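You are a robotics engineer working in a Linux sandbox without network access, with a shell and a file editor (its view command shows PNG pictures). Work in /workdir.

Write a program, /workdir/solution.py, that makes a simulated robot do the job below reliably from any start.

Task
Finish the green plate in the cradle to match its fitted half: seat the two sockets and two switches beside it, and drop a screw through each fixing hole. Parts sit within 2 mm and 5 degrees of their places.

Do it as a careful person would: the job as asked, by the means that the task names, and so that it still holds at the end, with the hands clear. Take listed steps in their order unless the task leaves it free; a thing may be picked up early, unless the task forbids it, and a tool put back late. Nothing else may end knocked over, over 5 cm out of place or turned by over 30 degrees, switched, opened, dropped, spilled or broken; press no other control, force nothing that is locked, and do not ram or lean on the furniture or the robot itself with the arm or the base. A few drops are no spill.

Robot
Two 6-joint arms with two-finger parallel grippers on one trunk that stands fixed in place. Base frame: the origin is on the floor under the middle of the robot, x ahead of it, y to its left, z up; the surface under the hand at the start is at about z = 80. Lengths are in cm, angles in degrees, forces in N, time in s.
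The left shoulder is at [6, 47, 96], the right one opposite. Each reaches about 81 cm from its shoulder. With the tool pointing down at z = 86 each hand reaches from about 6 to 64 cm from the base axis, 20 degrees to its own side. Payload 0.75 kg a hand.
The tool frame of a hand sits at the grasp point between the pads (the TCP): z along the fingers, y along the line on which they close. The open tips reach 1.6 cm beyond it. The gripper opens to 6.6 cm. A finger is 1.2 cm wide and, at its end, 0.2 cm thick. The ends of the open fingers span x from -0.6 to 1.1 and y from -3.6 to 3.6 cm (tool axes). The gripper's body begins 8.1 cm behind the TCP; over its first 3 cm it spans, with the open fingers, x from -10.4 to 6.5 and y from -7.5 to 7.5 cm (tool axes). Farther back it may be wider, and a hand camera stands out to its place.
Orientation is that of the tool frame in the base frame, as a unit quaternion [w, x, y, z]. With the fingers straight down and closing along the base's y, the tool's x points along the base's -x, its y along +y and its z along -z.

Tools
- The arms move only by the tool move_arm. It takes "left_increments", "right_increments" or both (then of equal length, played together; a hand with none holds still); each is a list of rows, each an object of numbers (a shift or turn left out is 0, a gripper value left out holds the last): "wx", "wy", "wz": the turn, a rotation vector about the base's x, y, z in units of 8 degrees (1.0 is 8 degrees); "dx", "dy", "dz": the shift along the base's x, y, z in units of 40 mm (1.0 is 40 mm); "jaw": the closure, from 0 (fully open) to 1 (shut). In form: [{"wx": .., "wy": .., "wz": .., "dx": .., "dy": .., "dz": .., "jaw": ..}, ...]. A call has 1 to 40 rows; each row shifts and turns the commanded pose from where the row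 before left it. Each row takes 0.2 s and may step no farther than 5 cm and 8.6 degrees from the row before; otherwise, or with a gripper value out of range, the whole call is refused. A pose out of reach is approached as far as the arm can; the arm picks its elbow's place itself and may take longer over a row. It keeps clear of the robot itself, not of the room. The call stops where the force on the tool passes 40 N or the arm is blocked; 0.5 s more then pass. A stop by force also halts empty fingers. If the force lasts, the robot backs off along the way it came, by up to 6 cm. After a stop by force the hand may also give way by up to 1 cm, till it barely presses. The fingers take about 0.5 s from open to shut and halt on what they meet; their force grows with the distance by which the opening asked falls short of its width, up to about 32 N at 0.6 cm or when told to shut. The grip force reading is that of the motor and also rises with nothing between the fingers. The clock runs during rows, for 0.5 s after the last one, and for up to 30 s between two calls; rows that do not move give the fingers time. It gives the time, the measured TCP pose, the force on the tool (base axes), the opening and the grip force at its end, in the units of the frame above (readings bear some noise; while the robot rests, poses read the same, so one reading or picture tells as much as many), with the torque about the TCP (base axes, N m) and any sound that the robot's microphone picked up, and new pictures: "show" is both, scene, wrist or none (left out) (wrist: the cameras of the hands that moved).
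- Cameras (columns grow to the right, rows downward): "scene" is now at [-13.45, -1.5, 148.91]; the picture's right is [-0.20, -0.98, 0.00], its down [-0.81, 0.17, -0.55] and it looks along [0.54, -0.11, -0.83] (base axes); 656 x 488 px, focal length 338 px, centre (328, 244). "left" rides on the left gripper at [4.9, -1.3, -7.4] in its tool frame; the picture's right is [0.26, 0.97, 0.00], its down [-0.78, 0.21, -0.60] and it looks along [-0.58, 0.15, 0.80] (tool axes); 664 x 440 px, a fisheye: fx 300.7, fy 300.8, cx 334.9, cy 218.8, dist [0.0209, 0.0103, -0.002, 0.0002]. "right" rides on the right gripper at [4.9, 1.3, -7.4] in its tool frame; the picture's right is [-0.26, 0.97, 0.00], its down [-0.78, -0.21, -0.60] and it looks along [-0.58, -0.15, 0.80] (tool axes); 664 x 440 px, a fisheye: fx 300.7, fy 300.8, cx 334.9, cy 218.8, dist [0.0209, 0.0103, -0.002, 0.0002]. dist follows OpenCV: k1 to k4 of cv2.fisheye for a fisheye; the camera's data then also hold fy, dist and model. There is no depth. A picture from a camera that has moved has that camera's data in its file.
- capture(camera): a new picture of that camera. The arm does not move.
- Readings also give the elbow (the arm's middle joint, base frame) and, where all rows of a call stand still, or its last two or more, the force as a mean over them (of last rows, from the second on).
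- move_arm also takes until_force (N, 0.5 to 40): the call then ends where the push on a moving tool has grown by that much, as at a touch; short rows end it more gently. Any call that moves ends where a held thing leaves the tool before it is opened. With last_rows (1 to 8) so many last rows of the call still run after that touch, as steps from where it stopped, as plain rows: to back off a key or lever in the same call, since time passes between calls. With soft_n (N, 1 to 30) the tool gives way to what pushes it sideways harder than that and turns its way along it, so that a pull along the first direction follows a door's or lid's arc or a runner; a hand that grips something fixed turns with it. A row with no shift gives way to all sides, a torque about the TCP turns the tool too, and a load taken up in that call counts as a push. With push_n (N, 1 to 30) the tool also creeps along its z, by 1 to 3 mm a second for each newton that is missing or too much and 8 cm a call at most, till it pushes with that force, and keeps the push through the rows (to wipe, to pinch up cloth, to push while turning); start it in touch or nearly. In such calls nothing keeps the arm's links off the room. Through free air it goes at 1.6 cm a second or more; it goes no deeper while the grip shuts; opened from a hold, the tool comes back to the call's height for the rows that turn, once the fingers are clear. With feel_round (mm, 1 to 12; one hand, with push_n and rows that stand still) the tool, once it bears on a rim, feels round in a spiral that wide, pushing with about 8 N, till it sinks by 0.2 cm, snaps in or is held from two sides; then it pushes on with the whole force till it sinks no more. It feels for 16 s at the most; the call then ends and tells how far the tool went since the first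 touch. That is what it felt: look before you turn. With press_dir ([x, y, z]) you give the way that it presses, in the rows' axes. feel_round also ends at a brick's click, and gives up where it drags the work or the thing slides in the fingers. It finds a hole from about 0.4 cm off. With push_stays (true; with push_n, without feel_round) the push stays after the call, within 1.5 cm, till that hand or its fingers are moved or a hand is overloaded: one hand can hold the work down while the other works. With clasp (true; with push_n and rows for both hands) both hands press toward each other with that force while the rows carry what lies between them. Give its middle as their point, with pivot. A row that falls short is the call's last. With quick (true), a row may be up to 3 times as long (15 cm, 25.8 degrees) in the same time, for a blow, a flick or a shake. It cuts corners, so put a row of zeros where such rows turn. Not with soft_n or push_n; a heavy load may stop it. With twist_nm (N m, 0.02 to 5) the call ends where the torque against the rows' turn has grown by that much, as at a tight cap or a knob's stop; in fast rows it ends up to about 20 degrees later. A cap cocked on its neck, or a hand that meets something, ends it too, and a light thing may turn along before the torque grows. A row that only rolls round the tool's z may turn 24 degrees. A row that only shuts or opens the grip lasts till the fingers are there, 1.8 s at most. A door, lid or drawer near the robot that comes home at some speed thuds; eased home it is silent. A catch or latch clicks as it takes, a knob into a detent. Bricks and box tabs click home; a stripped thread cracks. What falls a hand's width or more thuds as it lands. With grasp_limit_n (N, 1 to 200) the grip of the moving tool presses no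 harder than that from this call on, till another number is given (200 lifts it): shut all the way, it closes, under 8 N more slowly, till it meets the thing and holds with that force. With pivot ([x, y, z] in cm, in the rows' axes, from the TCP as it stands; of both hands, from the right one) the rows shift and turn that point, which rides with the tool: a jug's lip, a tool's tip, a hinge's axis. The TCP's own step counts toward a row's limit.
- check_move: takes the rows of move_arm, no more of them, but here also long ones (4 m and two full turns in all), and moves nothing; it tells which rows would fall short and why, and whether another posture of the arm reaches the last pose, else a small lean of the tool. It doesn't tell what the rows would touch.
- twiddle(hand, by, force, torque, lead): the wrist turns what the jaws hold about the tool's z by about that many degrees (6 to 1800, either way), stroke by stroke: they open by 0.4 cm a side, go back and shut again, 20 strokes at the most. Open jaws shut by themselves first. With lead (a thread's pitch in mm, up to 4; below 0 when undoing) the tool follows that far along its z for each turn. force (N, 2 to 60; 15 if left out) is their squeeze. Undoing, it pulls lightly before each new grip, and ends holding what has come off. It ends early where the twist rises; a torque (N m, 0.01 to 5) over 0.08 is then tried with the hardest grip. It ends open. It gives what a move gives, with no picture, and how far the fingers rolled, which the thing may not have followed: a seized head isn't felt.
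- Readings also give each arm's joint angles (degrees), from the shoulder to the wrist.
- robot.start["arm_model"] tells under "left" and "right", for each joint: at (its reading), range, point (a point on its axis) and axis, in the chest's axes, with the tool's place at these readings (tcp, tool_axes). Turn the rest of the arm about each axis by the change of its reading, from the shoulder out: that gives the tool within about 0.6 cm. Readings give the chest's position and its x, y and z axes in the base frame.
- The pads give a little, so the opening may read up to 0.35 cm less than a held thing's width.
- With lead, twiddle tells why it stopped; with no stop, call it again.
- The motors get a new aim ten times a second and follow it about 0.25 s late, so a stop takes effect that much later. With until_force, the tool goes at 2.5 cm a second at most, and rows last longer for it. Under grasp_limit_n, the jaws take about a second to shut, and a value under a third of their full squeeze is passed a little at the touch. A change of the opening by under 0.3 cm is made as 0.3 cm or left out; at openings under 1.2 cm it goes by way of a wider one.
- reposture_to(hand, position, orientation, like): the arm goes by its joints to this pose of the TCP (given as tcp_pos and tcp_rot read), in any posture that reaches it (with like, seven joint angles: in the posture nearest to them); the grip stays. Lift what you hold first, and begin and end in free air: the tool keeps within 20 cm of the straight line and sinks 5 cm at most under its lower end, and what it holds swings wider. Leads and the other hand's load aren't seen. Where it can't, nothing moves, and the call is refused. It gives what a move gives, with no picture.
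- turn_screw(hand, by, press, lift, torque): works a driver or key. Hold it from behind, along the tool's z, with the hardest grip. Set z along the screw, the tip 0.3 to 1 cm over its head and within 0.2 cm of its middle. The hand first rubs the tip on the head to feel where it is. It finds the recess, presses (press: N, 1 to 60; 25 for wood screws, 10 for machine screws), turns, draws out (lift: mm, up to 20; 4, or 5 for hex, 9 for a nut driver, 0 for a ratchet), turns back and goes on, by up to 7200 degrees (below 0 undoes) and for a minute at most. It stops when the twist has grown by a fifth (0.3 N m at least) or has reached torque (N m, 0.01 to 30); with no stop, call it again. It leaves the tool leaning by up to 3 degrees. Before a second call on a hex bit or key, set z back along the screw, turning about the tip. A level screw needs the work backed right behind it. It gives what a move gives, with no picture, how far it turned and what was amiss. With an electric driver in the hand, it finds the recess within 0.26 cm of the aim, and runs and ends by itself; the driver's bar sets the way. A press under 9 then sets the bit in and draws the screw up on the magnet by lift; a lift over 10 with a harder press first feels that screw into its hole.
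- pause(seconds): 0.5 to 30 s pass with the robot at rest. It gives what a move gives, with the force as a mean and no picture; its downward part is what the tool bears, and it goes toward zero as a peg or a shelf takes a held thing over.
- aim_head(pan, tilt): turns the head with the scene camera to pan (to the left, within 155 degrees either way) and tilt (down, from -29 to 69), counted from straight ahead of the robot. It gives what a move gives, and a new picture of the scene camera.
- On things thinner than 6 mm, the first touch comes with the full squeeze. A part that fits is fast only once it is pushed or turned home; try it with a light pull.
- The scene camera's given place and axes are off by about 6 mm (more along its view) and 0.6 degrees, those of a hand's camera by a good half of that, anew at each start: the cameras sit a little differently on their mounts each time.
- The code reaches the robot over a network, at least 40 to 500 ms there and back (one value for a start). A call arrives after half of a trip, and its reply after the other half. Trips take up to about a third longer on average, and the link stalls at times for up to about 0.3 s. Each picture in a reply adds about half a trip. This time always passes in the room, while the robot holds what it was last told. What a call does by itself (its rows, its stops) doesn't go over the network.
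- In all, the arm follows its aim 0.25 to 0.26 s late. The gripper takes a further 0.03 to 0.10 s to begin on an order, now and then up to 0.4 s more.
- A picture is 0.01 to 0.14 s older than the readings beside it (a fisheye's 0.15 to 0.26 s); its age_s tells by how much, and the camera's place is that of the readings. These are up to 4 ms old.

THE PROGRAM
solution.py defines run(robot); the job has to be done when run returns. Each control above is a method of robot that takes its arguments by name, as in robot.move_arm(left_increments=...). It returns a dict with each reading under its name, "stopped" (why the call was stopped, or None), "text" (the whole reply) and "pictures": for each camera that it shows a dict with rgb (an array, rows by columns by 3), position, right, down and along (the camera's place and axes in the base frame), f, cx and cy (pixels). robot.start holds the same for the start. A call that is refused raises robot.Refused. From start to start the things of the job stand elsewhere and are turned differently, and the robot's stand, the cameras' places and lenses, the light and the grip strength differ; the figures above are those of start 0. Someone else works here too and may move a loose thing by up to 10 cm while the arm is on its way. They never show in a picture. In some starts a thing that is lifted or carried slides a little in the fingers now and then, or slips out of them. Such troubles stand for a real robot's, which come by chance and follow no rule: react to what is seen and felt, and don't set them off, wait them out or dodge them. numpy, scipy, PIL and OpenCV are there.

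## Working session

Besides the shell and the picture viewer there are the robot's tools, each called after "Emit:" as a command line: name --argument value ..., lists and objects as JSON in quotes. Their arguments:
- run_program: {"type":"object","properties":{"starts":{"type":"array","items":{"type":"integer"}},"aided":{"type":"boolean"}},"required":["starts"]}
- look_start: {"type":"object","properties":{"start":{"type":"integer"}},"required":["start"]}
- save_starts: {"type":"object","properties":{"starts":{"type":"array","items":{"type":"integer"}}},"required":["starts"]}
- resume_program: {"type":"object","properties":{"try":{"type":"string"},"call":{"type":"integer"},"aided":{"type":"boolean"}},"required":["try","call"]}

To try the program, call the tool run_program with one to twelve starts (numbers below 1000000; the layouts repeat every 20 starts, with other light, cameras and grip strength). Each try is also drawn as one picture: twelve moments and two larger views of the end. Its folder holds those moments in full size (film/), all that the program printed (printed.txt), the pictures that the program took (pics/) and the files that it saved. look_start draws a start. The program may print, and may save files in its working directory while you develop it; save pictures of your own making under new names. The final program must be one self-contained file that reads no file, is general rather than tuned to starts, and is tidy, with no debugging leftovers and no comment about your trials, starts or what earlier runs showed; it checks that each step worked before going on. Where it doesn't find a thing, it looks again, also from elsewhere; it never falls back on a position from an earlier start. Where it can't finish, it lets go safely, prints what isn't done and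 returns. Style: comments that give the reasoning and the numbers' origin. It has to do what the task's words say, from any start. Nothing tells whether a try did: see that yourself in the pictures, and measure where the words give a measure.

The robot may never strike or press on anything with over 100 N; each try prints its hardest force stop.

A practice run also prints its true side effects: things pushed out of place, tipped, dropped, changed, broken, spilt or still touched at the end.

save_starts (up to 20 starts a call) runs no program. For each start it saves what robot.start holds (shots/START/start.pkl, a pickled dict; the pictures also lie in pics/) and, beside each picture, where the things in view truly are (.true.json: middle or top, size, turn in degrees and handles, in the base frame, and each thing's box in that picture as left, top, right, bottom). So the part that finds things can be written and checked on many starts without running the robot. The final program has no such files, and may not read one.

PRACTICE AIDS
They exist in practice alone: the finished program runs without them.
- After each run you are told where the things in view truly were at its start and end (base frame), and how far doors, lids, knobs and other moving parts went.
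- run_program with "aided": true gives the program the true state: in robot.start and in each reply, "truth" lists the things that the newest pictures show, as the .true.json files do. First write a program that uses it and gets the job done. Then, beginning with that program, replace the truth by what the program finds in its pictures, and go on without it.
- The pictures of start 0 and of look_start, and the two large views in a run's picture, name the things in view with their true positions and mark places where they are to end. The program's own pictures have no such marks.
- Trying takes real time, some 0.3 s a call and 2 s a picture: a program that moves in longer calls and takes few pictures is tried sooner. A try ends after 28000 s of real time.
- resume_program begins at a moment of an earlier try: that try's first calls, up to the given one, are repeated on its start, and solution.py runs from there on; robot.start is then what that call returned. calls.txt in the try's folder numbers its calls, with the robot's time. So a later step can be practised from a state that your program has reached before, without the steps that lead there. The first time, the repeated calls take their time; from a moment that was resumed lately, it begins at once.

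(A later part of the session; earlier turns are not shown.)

View /workdir/m.png

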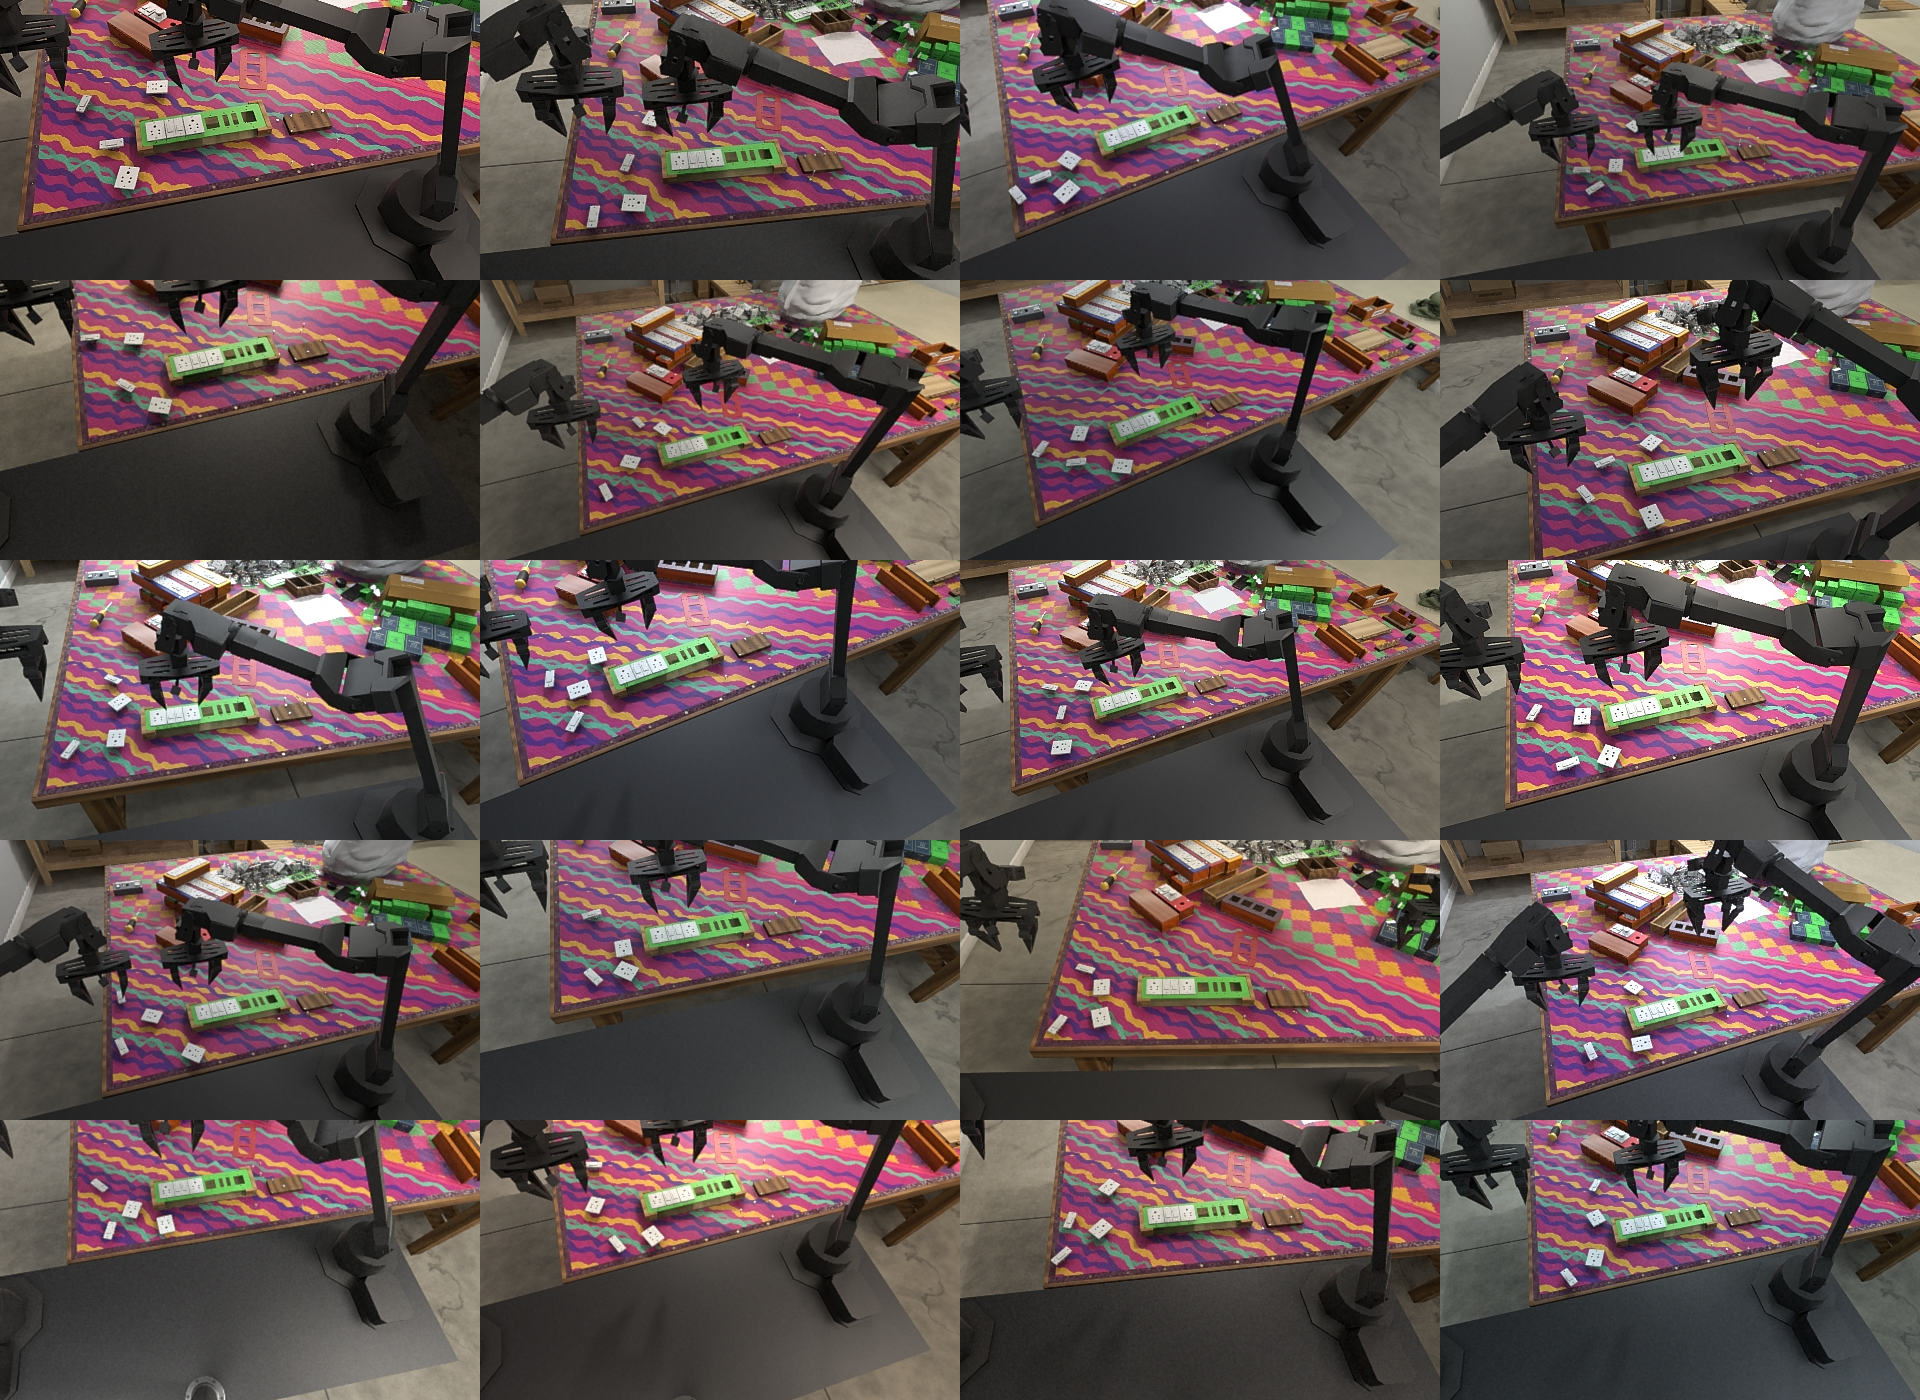

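```bash
cd /workdir; mkdir -p dev; cat > dev/base0.py <<'E'
import numpy as np, cv2, pickle, time
from scipy.spatial.transform import Rotation as Rot
np.set_printoptions(precision=3,suppress=True,linewidth=160)
DOWN=np.diag([-1.,1,-1])
def q2R(q): return Rot.from_quat([q[1],q[2],q[3],q[0]]).as_matrix()
def rot(ax,deg): return Rot.from_rotvec(np.radians(deg)*np.array(ax,float)).as_matrix()
def ori(yaw=0,pitch=0):
    # pitch>0: camera looks more straight down
    return rot([0,0,1],yaw)@rot([0,1,0],pitch)@DOWN
class Arm:
    def __init__(s,robot,side):
        s.r=robot;s.side=side;s.last=robot.start;s.jaw=0
        s.p=s.mp();s.R=s.mR()
    def mp(s): return np.array(s.last[s.side+'_tcp_pos'])
    def mR(s): return q2R(s.last[s.side+'_tcp_rot'])
    def go(s,p=None,R=None,jaw=None,step=3.,hold=0,**kw):
        p=s.p if p is None else np.array(p,float);R=s.R if R is None else R
        if jaw is not None: s.jaw=jaw
        d=p-s.p;w=np.degrees(Rot.from_matrix(R@s.R.T).as_rotvec())
        n=int(max(1,np.ceil(np.linalg.norm(d)/step),np.ceil(np.linalg.norm(w)/8)))
        row=dict(zip(['dx','dy','dz','wx','wy','wz'],map(float,np.r_[d/n/4,w/n/8])));row['jaw']=s.jaw
        rows=[row]*n+[{'jaw':s.jaw}]*hold
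        s.last=s.r.move_arm(**{s.side+'_increments':rows},**kw);s.p=p;s.R=R
        e=np.degrees(Rot.from_matrix(s.mR()@R.T).as_rotvec())
        print(s.side,'t',s.last['time_s'],'cmd',p,'err',s.mp()-p,'rot',e,'F',s.last[s.side+'_force'],'op',s.last[s.side+'_opening'],s.last[s.side+'_joint angles'],s.last['stopped'])
        return s.last
LOG=[]
def snap(robot,cam,tag):
    r=robot.capture(camera=cam);LOG.append((tag,r));pickle.dump(LOG,open('log.pkl','wb'));return r
E
cat dev/base0.py - > solution.py <<'E'
def run(robot):
    T=robot.start['truth']; print(T)
    R=Arm(robot,'right');L=Arm(robot,'left')
    L.go([30,40,105])
    print(L.last['text'])
    R.go([36,-17,95],ori(0,25),hold=2);r=snap(robot,'right','a');print(r['text'],r.keys())
    R.go([38,-17,88],ori(0,20),hold=2);snap(robot,'right','b')
    R.go([38,-3,88],ori(0,20),hold=2);snap(robot,'right','c')
    R.go([38,-3,87],ori(0,0),hold=2);snap(robot,'right','d')
    R.go([37,12.4,90],ori(0,0),hold=2)
    R.go([37,12.4,86],ori(0,0),hold=2);snap(robot,'right','e')
    R.go([50,-0.4,90],ori(0,0),hold=2)
    R.go([50,-0.4,84.5],ori(0,-25),hold=2);snap(robot,'right','f')
    R.go([50,-0.4,92],ori(0,0),hold=2)
    R.go([32,-36,96],ori(0,25),hold=2);snap(robot,'right','g')
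    R.go([36,-35,86],ori(0,0),hold=2);snap(robot,'right','h')
    R.go([36,-35,90],ori(0,0),jaw=1,hold=4);snap(robot,'right','i')
    R.go([27.6,-41.4,85],ori(0,0),jaw=.7,hold=4);r=snap(robot,'right','j');print(r['truth'])
    snap(robot,'scene','k')
E
```

```text
(no output)
```

Emit:
run_program --starts '[0]' --aided true

```text
start 0: the program ran to its end; ended at 28 s after 25 calls; force stops 1, the hardest at 60 N; side effects: none; picture: runs/003_start0/film.png
truly, at the start (base frame, cm): six amp socket middle [53.3, -0.4, 81.0], turned 172.0 degrees; fixing screw middle [23.8, -28.4, 80.9], turned 98.0 degrees; fixing screw middle [22.2, -32.7, 80.9], turned -166.0 degrees; piano switch middle [37.0, 12.4, 81.2], turned -2.0 degrees; fixing screw middle [27.6, -41.4, 80.9], turned -108.0 degrees; fixing screw middle [30.4, -47.7, 80.9], turned -25.0 degrees; piano switch middle [51.3, 19.0, 81.2], turned -112.0 degrees; fixing screw middle [36.3, -32.3, 81.7], turned -90.0 degrees; fixing screw middle [36.2, -28.8, 80.9], turned -12.0 degrees; six amp socket middle [27.0, 9.4, 81.0], turned -108.0 degrees; fixing screw middle [36.3, -37.9, 81.7], turned -90.0 degrees; half-fitted plate middle [37.8, -10.0, 82.4], turned -90.0 degrees; cover plate middle [56.8, -28.4, 80.1], turned 164.0 degrees
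truly, at the end (base frame, cm): six amp socket middle [53.3, -0.4, 81.0], turned 172.0 degrees; fixing screw middle [23.8, -28.4, 80.9], turned 98.0 degrees; piano switch middle [37.0, 12.4, 81.2], turned -2.0 degrees; piano switch middle [51.3, 19.0, 81.2], turned -112.0 degrees; fixing screw middle [36.3, -32.3, 81.7], turned -90.0 degrees; fixing screw middle [36.2, -28.8, 80.9], turned -12.0 degrees; six amp socket middle [27.0, 9.4, 81.0], turned -108.0 degrees; fixing screw middle [36.3, -37.9, 81.7], turned -90.0 degrees; fixing screw middle [36.3, -40.7, 81.7], turned -90.0 degrees; half-fitted plate middle [39.1, -9.6, 82.8], turned -88.0 degrees; cover plate middle [56.8, -28.4, 80.1], turned 164.0 degrees
truly, parts that move: fan regulator knob turns from 0 (shut) to 240 (open) degrees: 0 at the start, 0 to 0 on the way, 0 at the end; red fan regulator board second rocker turns from -8 (shut) to 8 (open) degrees: -8 at the start, -8 to -8 on the way, -8 at the end
t 60 N (the readings are from after the stop); the commanded pose is now the measured one
right t 17.8 cmd [50.  -0.4 92. ] err [-12.3    2.98   0.51] rot [3.325 1.49  6.764] F [-5.7, -7.1, 0.8] op 6.61 [56.3, 60.7, 0.0, 16.0, 3.3, 101.6, 50.2] None
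right t 21.8 cmd [ 32. -36.  96.] err [-12.03   3.3    1.39] rot [6.814 1.538 4.245] F [5.8, 3.8, -0.4] op 6.61 [29.2, -13.9, 0.0, 126.3, 16.5, 89.5, 20.0] None
right t 23.7 cmd [ 36. -35.  86.] err [-12.14   2.98   1.92] rot [4.589 1.491 6.884] F [1.2, -0.2, 3.8] op 6.61 [36.0, -12.4, 0.0, 141.0, 6.1, 50.3, 25.2] None
right t 25.7 cmd [ 36. -35.  90.] err [-12.53   2.7    1.17] rot [3.783 2.293 6.763] F [0.5, -0.6, -5.1] op 0.0 [36.2, -16.9, 0.0, 137.7, 5.2, 59.3, 26.7] None
right t 27.4 cmd [ 27.6 -41.4  85. ] err [-9.65  5.04  3.15] rot [4.012 1.605 6.535] F [-3.7, -3.3, -0.9] op 2.0 [36.3, -28.2, 0.0, 153.2, 5.3, 54.3, 26.6] stopped in row 5 (right hand): the arm was blocked (arm near the robot's body); the commanded pose is now the measured one
[{'name': 'six amp socket', 'centre': [53.3, -0.4, 81.0], 'size': [4.5, 5.6, 2.1], 'yaw': 172.0, 'tilt': 0, 'foot_top_z': [80.0, 82.1]}, {'name': 'fixing screw', 'centre': [23.8, -28.4, 80.9], 'size': [0.6, 0.6, 1.8], 'yaw': 98.0, 'tilt': 0, 'foot_top_z': [80.0, 81.8]}, {'name': 'piano switch', 'centre': [37.0, 12.4, 81.2], 'size': [2.2, 5.6, 2.4], 'yaw': -2.0, 'tilt': 0, 'foot_top_z': [80.0, 82.4]}, {'name': 'piano switch', 'centre': [51.3, 19.0, 81.2], 'size': [2.2, 5.6, 2.4], 'yaw': -112.0, 'tilt': 0, 'foot_top_z': [80.0, 82.4]}, {'name': 'fixing screw', 'centre': [36.3, -32.3, 81.7], 'size': [0.6, 0.6, 1.8], 'yaw': -90.0, 'tilt': 0, 'foot_top_z': [80.8, 82.6]}, {'name': 'fixing screw', 'centre': [36.2, -28.8, 80.9], 'size': [0.6, 0.6, 1.8], 'yaw': -12.0, 'tilt': 0, 'foot_top_z': [80.0, 81.8]}, {'name': 'six amp socket', 'centre': [27.0, 9.4, 81.0], 'size': [4.5, 5.6, 2.1], 'yaw': -108.0, 'tilt': 0, 'foot_top_z': [80.0, 82.1]}, {'name': 'fixing screw', 'centre': [36.3, -37.9, 81.7], 'size': [0.6, 0.6, 1.8], 'yaw': -90.0, 'tilt':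 0, 'foot_top_z': [80.8, 82.6]}, {'name': 'fixing screw', 'centre': [36.3, -40.7, 81.7], 'size': [0.6, 0.6, 1.8], 'yaw': -90.0, 'tilt': 0, 'foot_top_z': [80.8, 82.6]}, {'name': 'half-fitted plate', 'centre': [39.1, -9.6, 82.8], 'size': [30.3, 7.8, 2.4], 'yaw': -88.0, 'tilt': 0, 'foot_top_z': [81.7, 84.0]}, {'name': 'cover plate', 'centre': [56.8, -28.4, 80.1], 'size': [16.4, 7.8, 0.3], 'yaw': 164.0, 'tilt': 0, 'foot_top_z': [80.0, 80.3]}]
```

```bash
cd /workdir; ls -R runs/003_start0 | head -60; cut -c1-330 runs/003_start0/printed.txt | head -60; cat runs/003_start0/calls.txt | cut -c1-200 | head -8
```

```text
runs/003_start0:
calls.txt
film
film.png
log.pkl
pics
printed.txt
solution.py

runs/003_start0/film:
00_0s.png
01_6s.png
02_6s.png
03_11s.png
04_16s.png
05_16s.png
06_22s.png
07_22s.png
08_27s.png
09_28s.png
10_28s.png
11_28s.png

runs/003_start0/pics:
000_left.json
000_left.png
000_right.json
000_right.png
000_scene.json
000_scene.png
003_right.json
003_right.png
006_right.json
006_right.png
008_right.json
008_right.png
010_right.json
010_right.png
014_right.json
014_right.png
018_right.json
018_right.png
022_right.json
022_right.png
024_right.json
024_right.png
026_right.json
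026_right.png
029_right.json
029_right.png
030_scene.json
030_scene.png
[{'name': 'six amp socket', 'centre': [53.3, -0.4, 81.0], 'size': [4.5, 5.6, 2.1], 'yaw': 172.0, 'tilt': 0, 'foot_top_z': [80.0, 82.1]}, {'name': 'fixing screw', 'centre': [23.8, -28.4, 80.9], 'size': [0.6, 0.6, 1.8], 'yaw': 98.0, 'tilt': 0, 'foot_top_z': [80.0, 81.8]}, {'name': 'fixing screw', 'centre': [22.2, -32.7, 80.9], 'si
left t 2.2 cmd [ 30.  40. 105.] err [-0.07  0.04  0.17] rot [-0.915  0.229  0.238] F [5.5, -2.9, 3.5] op 6.61 [16.1, -20.1, 0.0, 112.2, 0.2, 88.9, 16.0] None
time_s: 2.2
left_tcp_pos: [29.93, 40.04, 105.17]
left_tcp_rot: [-0.009, 0.0, 1.0, 0.001]
left_force: [5.5, -2.9, 3.5]
left_wrist_torque: [-0.02, 0.1, 0.11]
left_opening: 6.61
left_grip_force: 0.1
left_joint angles: [16.1, -20.1, 0.0, 112.2, 0.2, 88.9, 16.0]
left_elbow: [1.5, 48.29, 126.22]
right_tcp_pos: [34.12, -8.55, 102.67]
right_tcp_rot: [-0.008, -0.004, 1.0, -0.009]
right_force: [1.0, 1.3, 0.5]
right_wrist_torque: [-0.07, -0.03, 0.03]
right_opening: 6.61
right_grip_force: 0.1
right_joint angles: [53.7, 25.2, 0.0, 60.9, 0.2, 95.2, 53.3]
right_elbow: [16.7, -32.3, 120.6]
left joints allow a turn about the tool's z of: [190.0, -160.0]
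chest position: [-0.01, 0.0, 96.01]
chest axes: [[1.0, 0.0, 0.0], [0.0, 1.0, 0.0], [0.0, 0.0, 1.0]]
head pan, tilt: [-11.6, 56.3]
right t 4.0 cmd [ 36. -17.  95.] err [-0.01  0.03  0.6 ] rot [ 0.324 -0.987 -0.659] F [0.0, 1.3, 2.6] op 6.61 [38.0, 27.3, 0.0, 74.5, 15.2, 97.0, 37.9] None
taken dict_keys(['stopped', 'text', 'taken', 'truth', 'pictures'])
right t 5.8 cmd [ 38. -17.  88.] err [-0.19  0.16  0.55] rot [ 0.544 -0.19  -0.212] F [-0.8, 0.2, 3.3] op 6.61 [37.8, 31.9, 0.0, 79.5, 12.5, 84.2, 34.9] None
right t 8.0 cmd [38. -3. 88.] err [-0.07 -0.35  0.16] rot [0.    0.036 0.   ] F [-13.6, -15.4, -0.9] op 6.61 [48.4, 56.8, 0.0, 34.1, 15.2, 102.2, 49.8] None
right t 9.8 cmd [38. -3. 87.] err [-0.18 -0.46 -1.14] rot [-0.917  0.802  0.115] F [11.6, 13.2, -2.9] op 6.61 [53.8, 44.4, 0.0, 59.8, 0.2, 76.9, 53.6] None
right t 11.2 cmd [37.  12.4 90. ] err [ 0.47 -9.18 -1.8 ] rot [-0.115  0.115  0.229] F [-3.8, -7.5, 0.7] op 6.61 [57.9, 65.4, 0.0, 14.9, 0.1, 99.9, 57.7] None
right t 12.6 cmd [37.  12.4 86. ] err [ 0.49 -9.16 -0.87] rot [ 0.115 -0.115  0.115] F [5.6, 9.0, 12.6] op 6.61 [57.9, 61.8, 0.0, 27.9, 0.0, 90.2, 57.8] None
right t 14.6 cmd [50.  -0.4 90. ] err [-12.36   2.91  -3.73] rot [3.555 1.491 8.601] F [0.2, -1.1, 2.2] op 6.61 [56.3, 55.7, 0.0, 37.6, 3.4, 84.8, 47.3] stopped in row 7 (right hand): the arm was blocked (hand on something outside); the commanded pose is now the measured one
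right t 16.2 cmd [50.  -0.4 84.5] err [-12.24   2.95   1.53] rot [0.415 4.198 8.2  ] F [-6.8, -11.3, 0.5] op 6.61 [62.8, 45.1, 0.0, 60.8, -18.5, 62.4, 61.7] stopped in row 5 (right hand): the force on the tool passed its limit at 60 N (the readings are from after the stop); the commanded pose is now the measured one
right t 17.8 cmd [50.  -0.4 92. ] err [-12.3    2.98   0.51] rot [3.325 1.49  6.764] F [-5.7, -7.1, 0.8] op 6.61 [56.3, 60.7, 0.0, 16.0, 3.3, 101.6, 50.2] None
right t 21.8 cmd [ 32. -36.  96.] err [-12.03   3.3    1.39] rot [6.814 1.538 4.245] F [5.8, 3.8, -0.4] op 6.61 [29.2, -13.9, 0.0, 126.3, 16.5, 89.5, 20.0] None
right t 23.7 cmd [ 36. -35.  86.] err [-12.14   2.98   1.92] rot [4.589 1.491 6.884] F [1.2, -0.2, 3.8] op 6.61 [36.0, -12.4, 0.0, 141.0, 6.1, 50.3, 25.2] None
right t 25.7 cmd [ 36. -35.  90.] err [-12.53   2.7    1.17] rot [3.783 2.293 6.763] F [0.5, -0.6, -5.1] op 0.0 [36.2, -16.9, 0.0, 137.7, 5.2, 59.3, 26.7] None
right t 27.4 cmd [ 27.6 -41.4  85. ] err [-9.65  5.04  3.15] rot [4.012 1.605 6.535] F [-3.7, -3.3, -0.9] op 2.0 [36.3, -28.2, 0.0, 153.2, 5.3, 54.3, 26.6] stopped in row 5 (right hand): the arm was blocked (arm near the robot's body); the commanded pose is now the measured one
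[{'name': 'six amp socket', 'centre': [53.3, -0.4, 81.0], 'size': [4.5, 5.6, 2.1], 'yaw': 172.0, 'tilt': 0, 'foot_top_z': [80.0, 82.1]}, {'name': 'fixing screw', 'centre': [23.8, -28.4, 80.9], 'size': [0.6, 0.6, 1.8], 'yaw': 98.0, 'tilt': 0, 'foot_top_z': [80.0, 81.8]}, {'name': 'piano switch', 'centre': [37.0, 12.4, 81.2], 'siz
1 2.2 s move_arm
2 4.0 s move_arm
3 4.1 s capture
4 5.8 s move_arm
5 5.9 s capture
6 8.0 s move_arm
7 8.1 s capture
8 9.8 s move_arm
```

View /workdir/runs/003_start0/film.png

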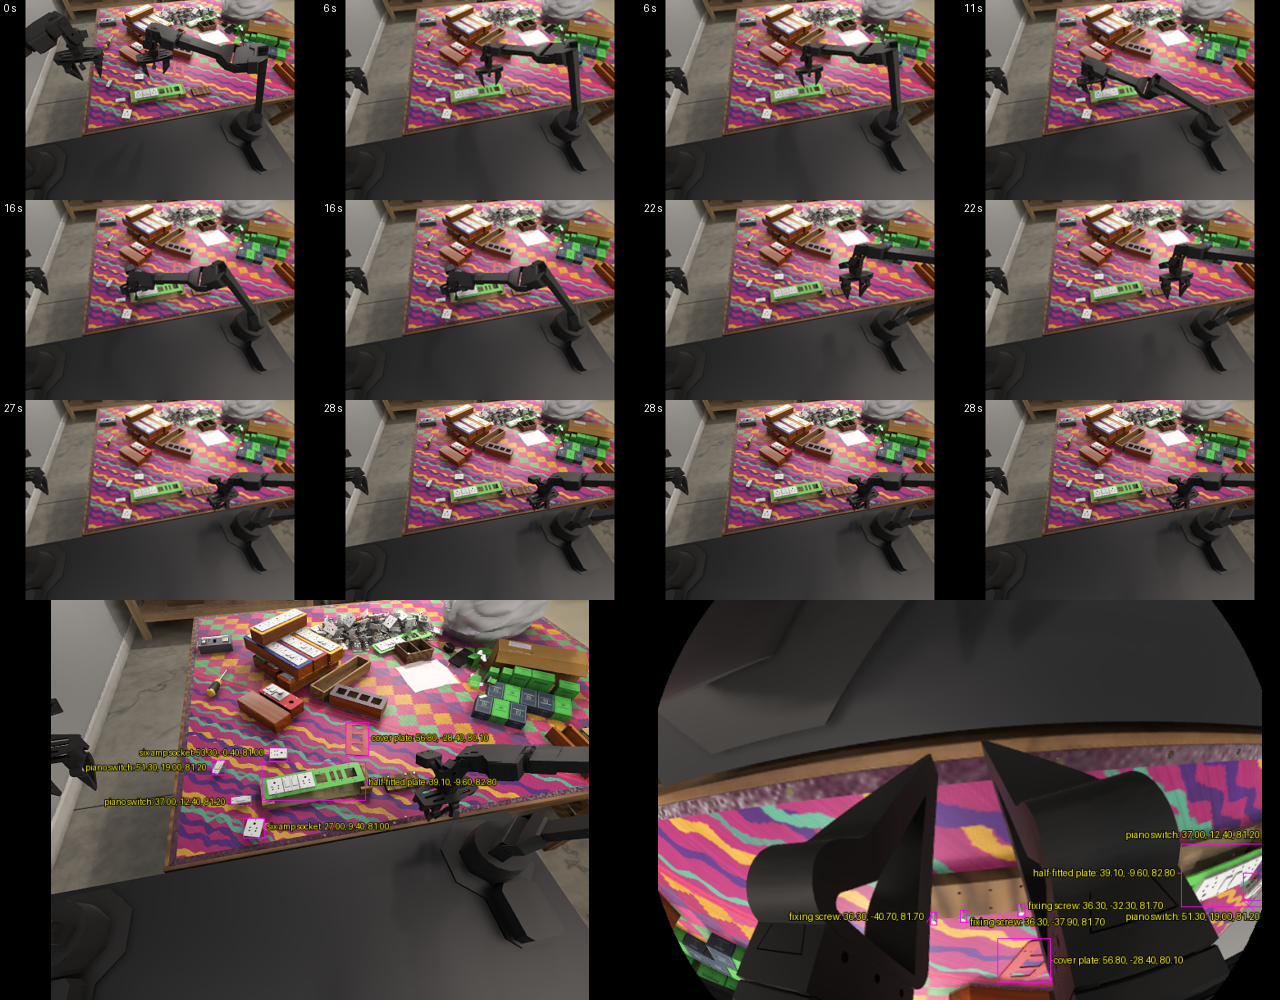

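```bash
cd /workdir; cat > mont.py <<'E'
import sys
from PIL import Image
# mont.py out cols scale [crop=l,t,r,b] files...
out,cols,sc=sys.argv[1],int(sys.argv[2]),float(sys.argv[3]);fs=sys.argv[4:];crop=None
if fs[0].startswith('crop='): crop=tuple(map(int,fs[0][5:].split(',')));fs=fs[1:]
ims=[Image.open(f).convert('RGB') for f in fs]
if crop: ims=[i.crop(crop) for i in ims]
ims=[i.resize((int(i.width*sc),int(i.height*sc)),Image.BICUBIC) for i in ims]
w=max(i.width for i in ims);h=max(i.height for i in ims)
M=Image.new('RGB',(w*cols,h*((len(ims)+cols-1)//cols)))
from PIL import ImageDraw
for k,i in enumerate(ims):
    ImageDraw.Draw(i).text((2,2),fs[k].split('/')[-1][:-4],fill=(255,255,0));M.paste(i,(w*(k%cols),h*(k//cols)))
M.save(out)
E
P=runs/003_start0/pics; python3 mont.py m.png 2 1.5 $P/003_right.png $P/006_right.png $P/008_right.png $P/010_right.png $P/022_right.png $P/026_right.png
```

```text
(no output)
```

View /workdir/m.png

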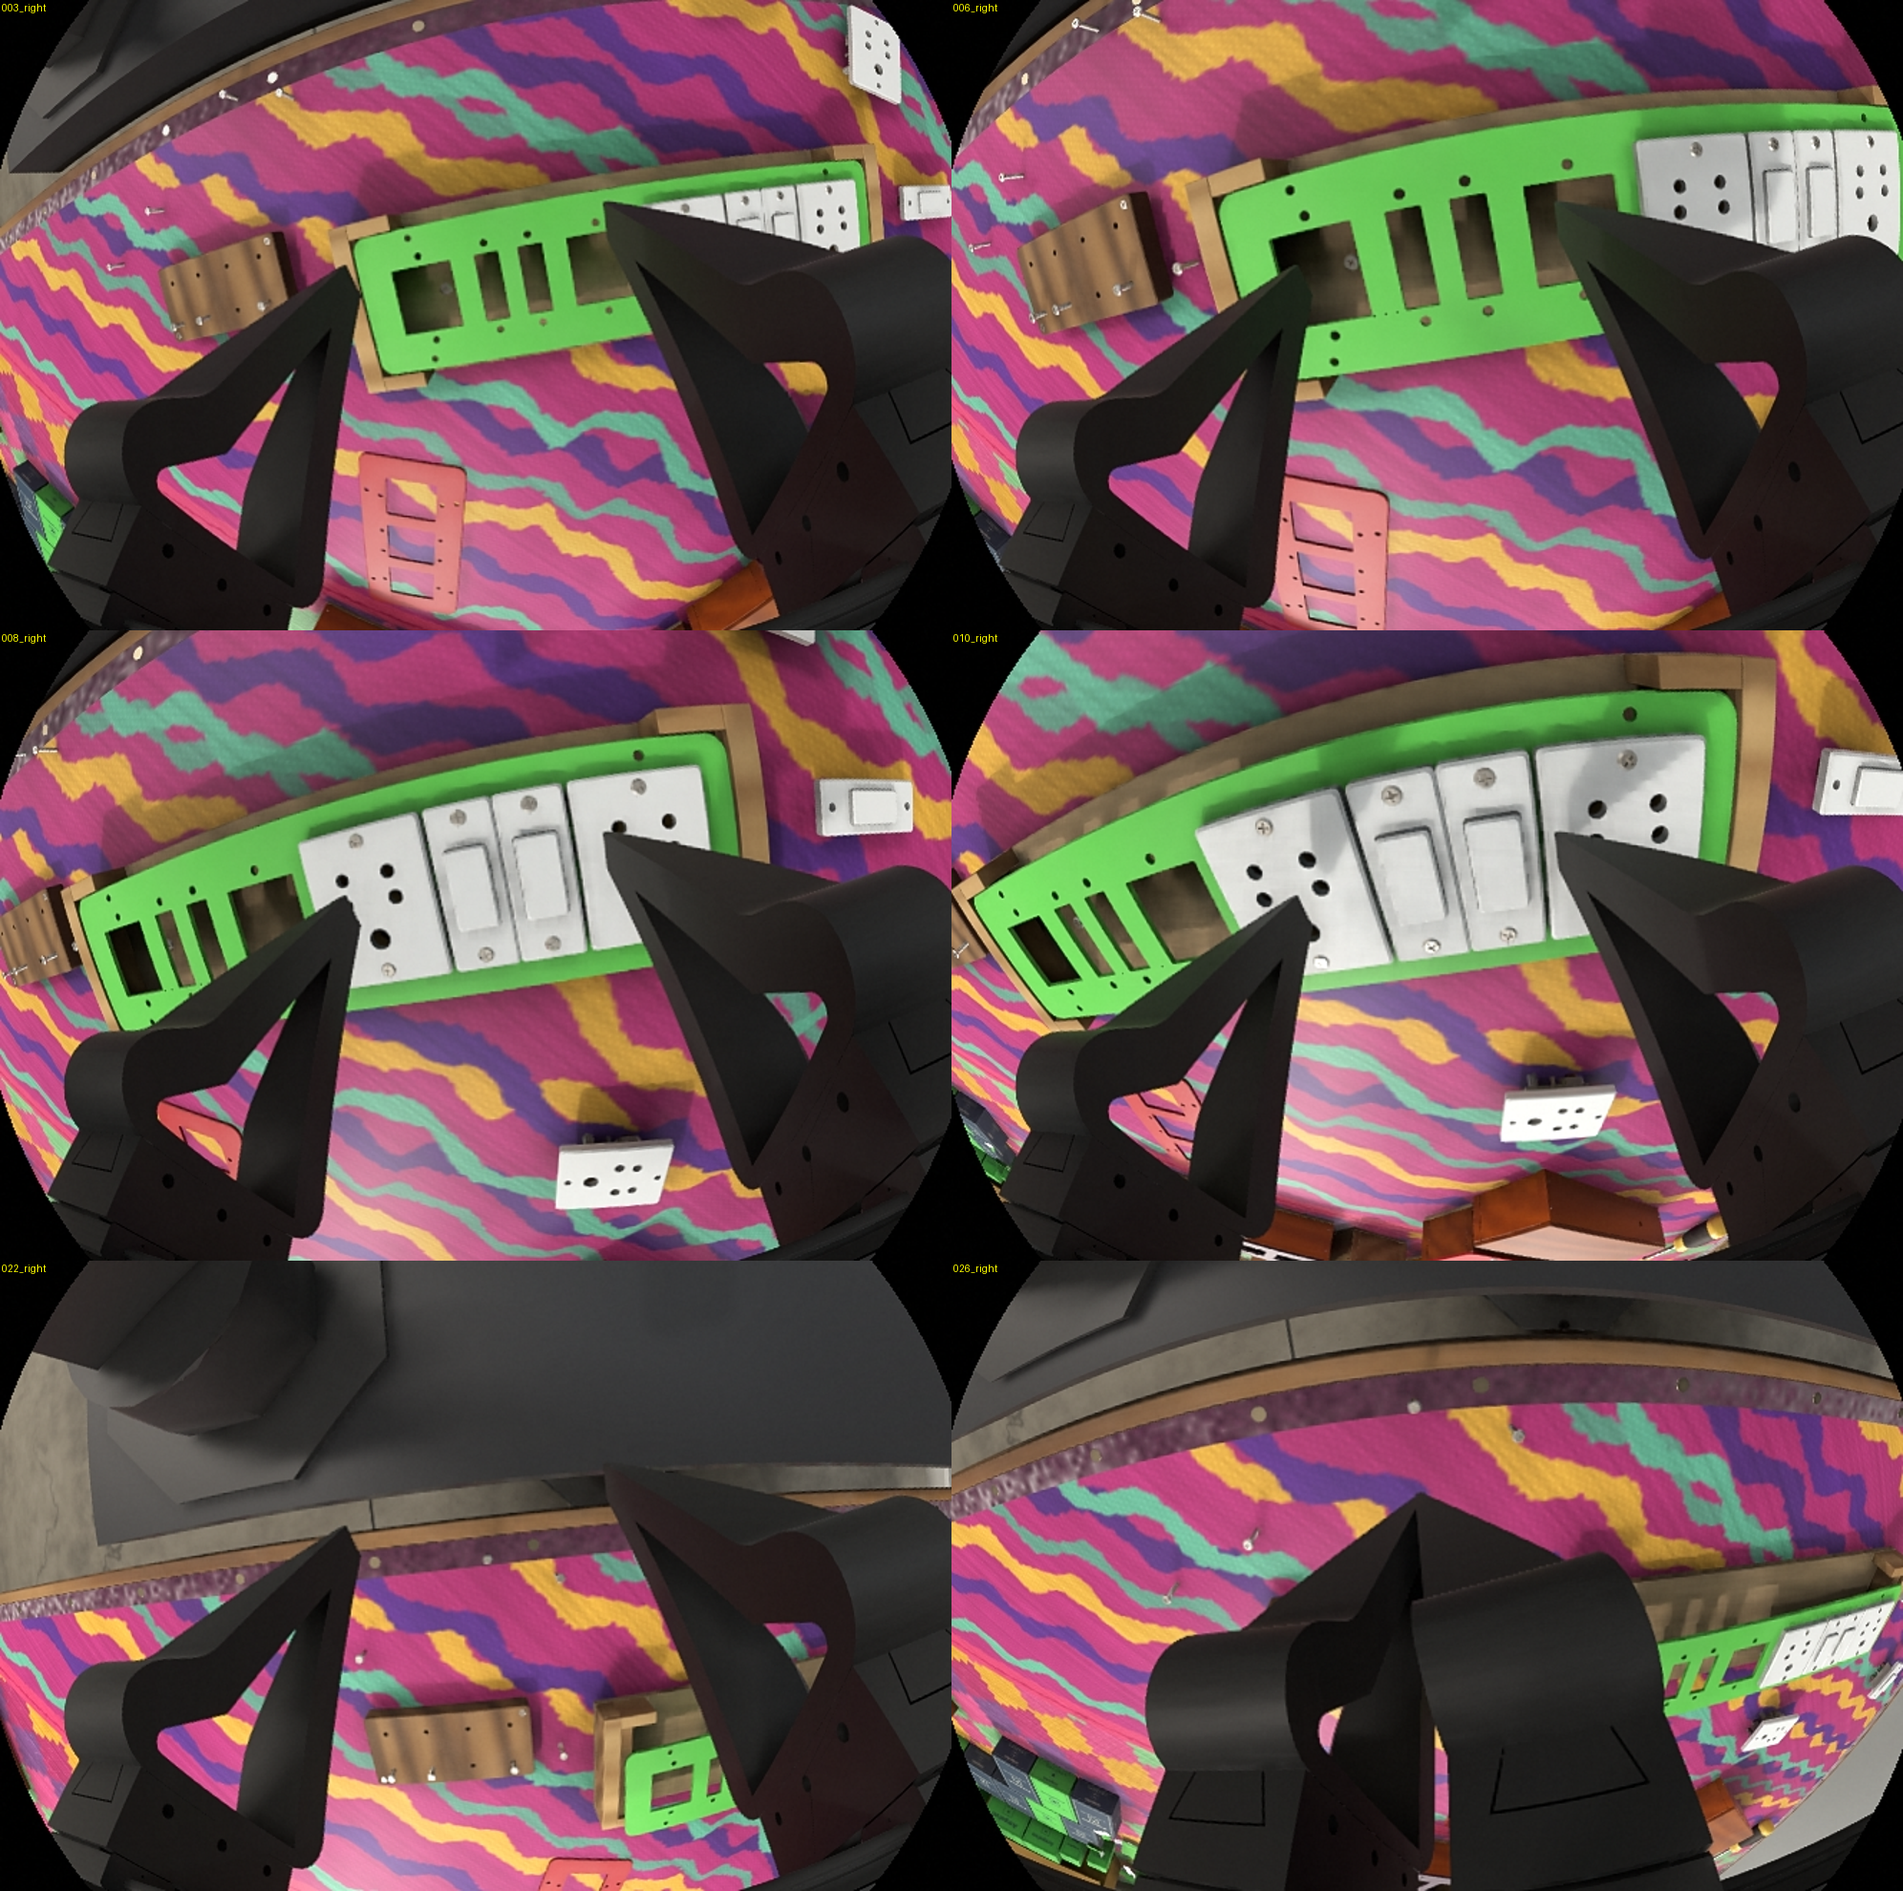

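```bash
cd /workdir; cat > dev/kin0.py <<'E'
class Chain:
    def __init__(s,start,side):
        m=start['arm_model'][side];k=[0,1,3,4,5,6]
        c=np.array(start['chest position']);A=np.array(start['chest axes']).T
        s.q0=np.radians(np.array(m['at'])[k]);s.lim=np.radians(np.array(m['range'])[k])
        s.pt=np.array(m['point'])[k]@A.T+c;ax=np.array(m['axis'])[k]@A.T;s.ax=ax/np.linalg.norm(ax,axis=1)[:,None]
        s.p0=A@m['tcp']+c;s.R0=Rot.from_matrix(A@np.array(m['tool_axes']).T).as_matrix()
    def fk(s,q,jac=False):
        R=np.eye(3);t=np.zeros(3);P=[];W=[]
        for a,p,d in zip(s.ax,s.pt,q-s.q0):
            P.append(R@p+t);W.append(R@a)
            E=cv2.Rodrigues(a*d)[0];t=R@(p-E@p)+t;R=R@E
        p=R@s.p0+t;R=R@s.R0
        if not jac: return p,R
        P=np.array(P);W=np.array(W)
        return p,R,np.vstack([np.cross(W,p-P).T,W.T])
    def ik(s,p,R,q):
        q=q.copy();w=np.array([1,1,1,20,20,20.])
        for i in range(60):
            a,B,J=s.fk(q,True);e=np.r_[p-a,cv2.Rodrigues(R@B.T)[0].ravel()]*w
            if np.abs(e).max()<1e-4: return q,True
            J=J*w[:,None];d=np.linalg.solve(J.T@J+0.5*np.eye(6),J.T@e)
            q=np.clip(q+d*min(1,0.3/np.abs(d).max()),s.lim[:,0],s.lim[:,1])
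        return q,np.abs(e).max()<1e-2
E
cat dev/base0.py dev/kin0.py - > t.py <<'E'
import re
st=pickle.load(open('shots/0/start.pkl','rb'));C=Chain(st,'right')
print(np.linalg.norm(np.diff(np.vstack([C.pt,C.p0]),axis=0),axis=1))
for l in open('runs/003_start0/printed.txt'):
    if l.startswith('right t'):
        v=[np.array(x.replace(',',' ').split(),float) for x in re.findall(r'\[([^\]]*)\]',l)]
        q=np.radians(v[4][[0,1,3,4,5,6]]);print(v[0]+v[1],C.fk(q)[0]-v[0]-v[1])
E
python3 t.py
```

```text
[ 4.81  30.583 19.999  9.996 10.473  9.503]
[ 35.99 -16.97  95.6 ] [-0.003 -0.004 -0.028]
[ 37.81 -16.84  88.55] [ 0.032 -0.015  0.037]
[37.93 -3.35 88.16] [-0.015  0.008  0.05 ]
[37.82 -3.46 85.86] [-0.018  0.029  0.09 ]
[37.47  3.22 88.2 ] [-0.014 -0.009 -0.035]
[37.49  3.24 85.13] [ 0.011 -0.021 -0.007]
[37.64  2.51 86.27] [-0.027  0.021  0.073]
[37.76  2.55 86.03] [0.02  0.009 0.045]
[37.7   2.58 92.51] [ 0.014  0.006 -0.044]
[ 19.97 -32.7   97.39] [-0.005  0.007 -0.031]
[ 23.86 -32.02  87.92] [-0.007  0.015  0.055]
[ 23.47 -32.3   91.17] [-0.037 -0.006  0.005]
[ 17.95 -36.36  88.15] [-0.001  0.002 -0.005]
```

```bash
cd /workdir; cat dev/base0.py dev/kin0.py - > solution.py <<'E'
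def run(robot):
    R=Arm(robot,'right');L=Arm(robot,'left')
    L.go([30,40,105])
    R.go([38,-19,92],ori(0,0),hold=2)
    print('wait')
    for i in range(3): R.go(hold=5)
    for ax in range(3):
        print('axis',ax)
        for sg in [1]*8+[-1]*12+[1]*4:
            d=np.zeros(3);d[ax]=0.15*sg
            R.go(R.p+d)
    print('dither')
    C=Chain(robot.start,'right')
    for tgt in [[38,-19,92],[38.2,-19,92],[38.2,-18.8,92],[38.2,-18.8,91.8],[30,-35,90],[30,-35,89.8]]:
        R.go(tgt)
        q,ok=C.ik(R.p,R.R,C.q0)
        rows=[];p,M=R.p,R.R
        for k,a in enumerate(list(np.linspace(1.5,0.1,12))+[0]):
            p2,M2=C.fk(q+np.radians(a)*(-1)**k*np.array([1,1,-1,1,1,1]))
            rows.append(dict(zip(['dx','dy','dz','wx','wy','wz'],map(float,np.r_[(p2-p)/4,np.degrees(Rot.from_matrix(M2@M.T).as_rotvec())/8]))));p,M=p2,M2
        robot.move_arm(right_increments=rows)
        R.go()
E
```

```text
(no output)
```

Emit:
run_program --starts '[0]' --aided true

```text
start 0: the program ran to its end; ended at 99 s after 95 calls; force stops 0; side effects: none; picture: runs/004_start0/film.png
truly, at the start (base frame, cm): six amp socket middle [53.3, -0.4, 81.0], turned 172.0 degrees; fixing screw middle [23.8, -28.4, 80.9], turned 98.0 degrees; fixing screw middle [22.2, -32.7, 80.9], turned -166.0 degrees; piano switch middle [37.0, 12.4, 81.2], turned -2.0 degrees; fixing screw middle [27.6, -41.4, 80.9], turned -108.0 degrees; fixing screw middle [30.4, -47.7, 80.9], turned -25.0 degrees; piano switch middle [51.3, 19.0, 81.2], turned -112.0 degrees; fixing screw middle [36.3, -32.3, 81.7], turned -90.0 degrees; fixing screw middle [36.2, -28.8, 80.9], turned -12.0 degrees; six amp socket middle [27.0, 9.4, 81.0], turned -108.0 degrees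; fixing screw middle [36.3, -37.9, 81.7], turned -90.0 degrees; half-fitted plate middle [37.8, -10.0, 82.4], turned -90.0 degrees; cover plate middle [56.8, -28.4, 80.1], turned 164.0 degrees
truly, at the end (base frame, cm): six amp socket middle [53.3, -0.4, 81.0], turned 172.0 degrees; fixing screw middle [23.8, -28.4, 80.9], turned 98.0 degrees; fixing screw middle [22.2, -32.7, 80.9], turned -166.0 degrees; piano switch middle [37.0, 12.4, 81.2], turned -2.0 degrees; fixing screw middle [27.6, -41.4, 80.9], turned -108.0 degrees; fixing screw middle [30.4, -47.7, 80.9], turned -25.0 degrees; piano switch middle [51.3, 19.0, 81.2], turned -112.0 degrees; fixing screw middle [36.3, -32.3, 81.7], turned -90.0 degrees; fixing screw middle [36.2, -28.8, 80.9], turned -12.0 degrees; six amp socket middle [27.0, 9.4, 81.0], turned -108.0 degrees; fixing screw middle [36.3, -37.9, 81.7], turned -90.0 degrees; fixing screw middle [36.3, -40.7, 81.7], turned -90.0 degrees; cover plate middle [56.8, -28.4, 80.1], turned 164.0 degrees; half-fitted plate middle [37.8, -10.0, 82.4], turned -90.0 degrees; cover plate middle [73.5, -33.2, 84.7], turned -127.0 degrees; narrow varnished back box middle [73.5, -33.2, 82.3], turned -127.0 degrees
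5] F [1.0, -1.6, 2.9] op 6.61 [41.0, 16.7, 0.0, 94.9, 0.3, 67.9, 40.9] None
right t 67.4 cmd [ 38.  -19.   91.7] err [-0.1  -0.16  0.33] rot [ 0.344 -0.115 -0.115] F [-2.2, -2.4, 1.2] op 6.61 [41.0, 16.7, 0.0, 94.9, 0.3, 68.1, 40.9] None
right t 68.2 cmd [ 38.   -19.    91.85] err [-0.16 -0.22  0.19] rot [ 0.229  0.115 -0.115] F [-1.5, -0.2, -0.2] op 6.61 [41.0, 16.7, 0.0, 94.9, 0.3, 68.4, 40.9] None
right t 69.0 cmd [ 38. -19.  92.] err [-0.26 -0.31  0.05] rot [ 0.115  0.344 -0.115] F [-2.2, -2.4, -1.1] op 6.61 [41.0, 16.7, 0.0, 94.9, 0.3, 68.7, 40.9] None
dither
right t 69.9 cmd [ 38. -19.  92.] err [-0.26 -0.31  0.05] rot [ 0.     0.344 -0.115] F [-1.9, -2.1, -1.6] op 6.61 [41.0, 16.7, 0.0, 94.9, 0.3, 68.7, 40.9] None
right t 73.9 cmd [ 38. -19.  92.] err [-0.32 -0.21 -0.05] rot [ 0.115  0.458 -0.229] F [1.2, 1.7, -1.8] op 6.61 [41.0, 16.8, 0.0, 94.9, 0.5, 68.6, 41.0] None
right t 74.7 cmd [ 38.2 -19.   92. ] err [-0.5  -0.19 -0.05] rot [ 0.229  0.458 -0.229] F [-0.5, 0.7, -1.4] op 6.61 [41.0, 16.8, 0.0, 94.9, 0.5, 68.6, 41.0] None
right t 78.8 cmd [ 38.2 -19.   92. ] err [-0.26 -0.27  0.04] rot [ 0.     0.458 -0.229] F [-0.6, -0.9, -1.2] op 6.61 [40.8, 17.0, 0.0, 94.4, 0.4, 68.9, 40.8] None
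right t 79.6 cmd [ 38.2 -18.8  92. ] err [-0.26 -0.47  0.04] rot [ 0.     0.458 -0.229] F [-3.5, -4.1, -1.9] op 6.61 [40.8, 17.0, 0.0, 94.4, 0.4, 68.9, 40.8] None
right t 83.6 cmd [ 38.2 -18.8  92. ] err [-0.27 -0.28 -0.19] rot [-0.115  0.573  0.   ] F [-2.2, -1.4, -2.5] op 6.61 [41.0, 17.5, 0.0, 94.1, 0.4, 69.0, 40.8] None
right t 84.4 cmd [ 38.2 -18.8  91.8] err [-0.21 -0.24  0.04] rot [0.115 0.458 0.   ] F [2.3, 0.8, 0.0] op 6.61 [41.0, 17.5, 0.0, 94.1, 0.4, 68.8, 40.8] None
right t 88.5 cmd [ 38.2 -18.8  91.8] err [-0.26 -0.28 -0.07] rot [ 0.115  0.458 -0.115] F [-1.6, -0.7, -2.2] op 6.61 [41.0, 17.5, 0.0, 94.3, 0.5, 68.6, 40.8] None
right t 90.5 cmd [ 30. -35.  90.] err [-0.19  0.17  0.62] rot [0.573 0.229 0.   ] F [6.1, 4.0, -1.3] op 6.61 [26.6, -8.7, 0.0, 130.8, 0.8, 57.9, 26.1] None
right t 94.6 cmd [ 30. -35.  90.] err [-0.44 -0.06  0.54] rot [ 0.458  0.229 -0.115] F [-3.0, -0.4, -0.5] op 6.61 [26.4, -9.2, 0.0, 131.6, 0.7, 57.7, 26.0] None
right t 95.4 cmd [ 30.  -35.   89.8] err [-0.35 -0.02  0.74] rot [ 0.688  0.    -0.115] F [-2.5, -0.4, 1.0] op 6.61 [26.4, -9.2, 0.0, 131.6, 0.7, 57.4, 26.0] None
right t 99.4 cmd [ 30.  -35.   89.8] err [-0.28 -0.24  0.59] rot [0.688 0.    0.115] F [2.2, -0.8, -0.1] op 6.61 [25.9, -9.1, 0.0, 131.8, 0.7, 57.0, 25.4] None
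```

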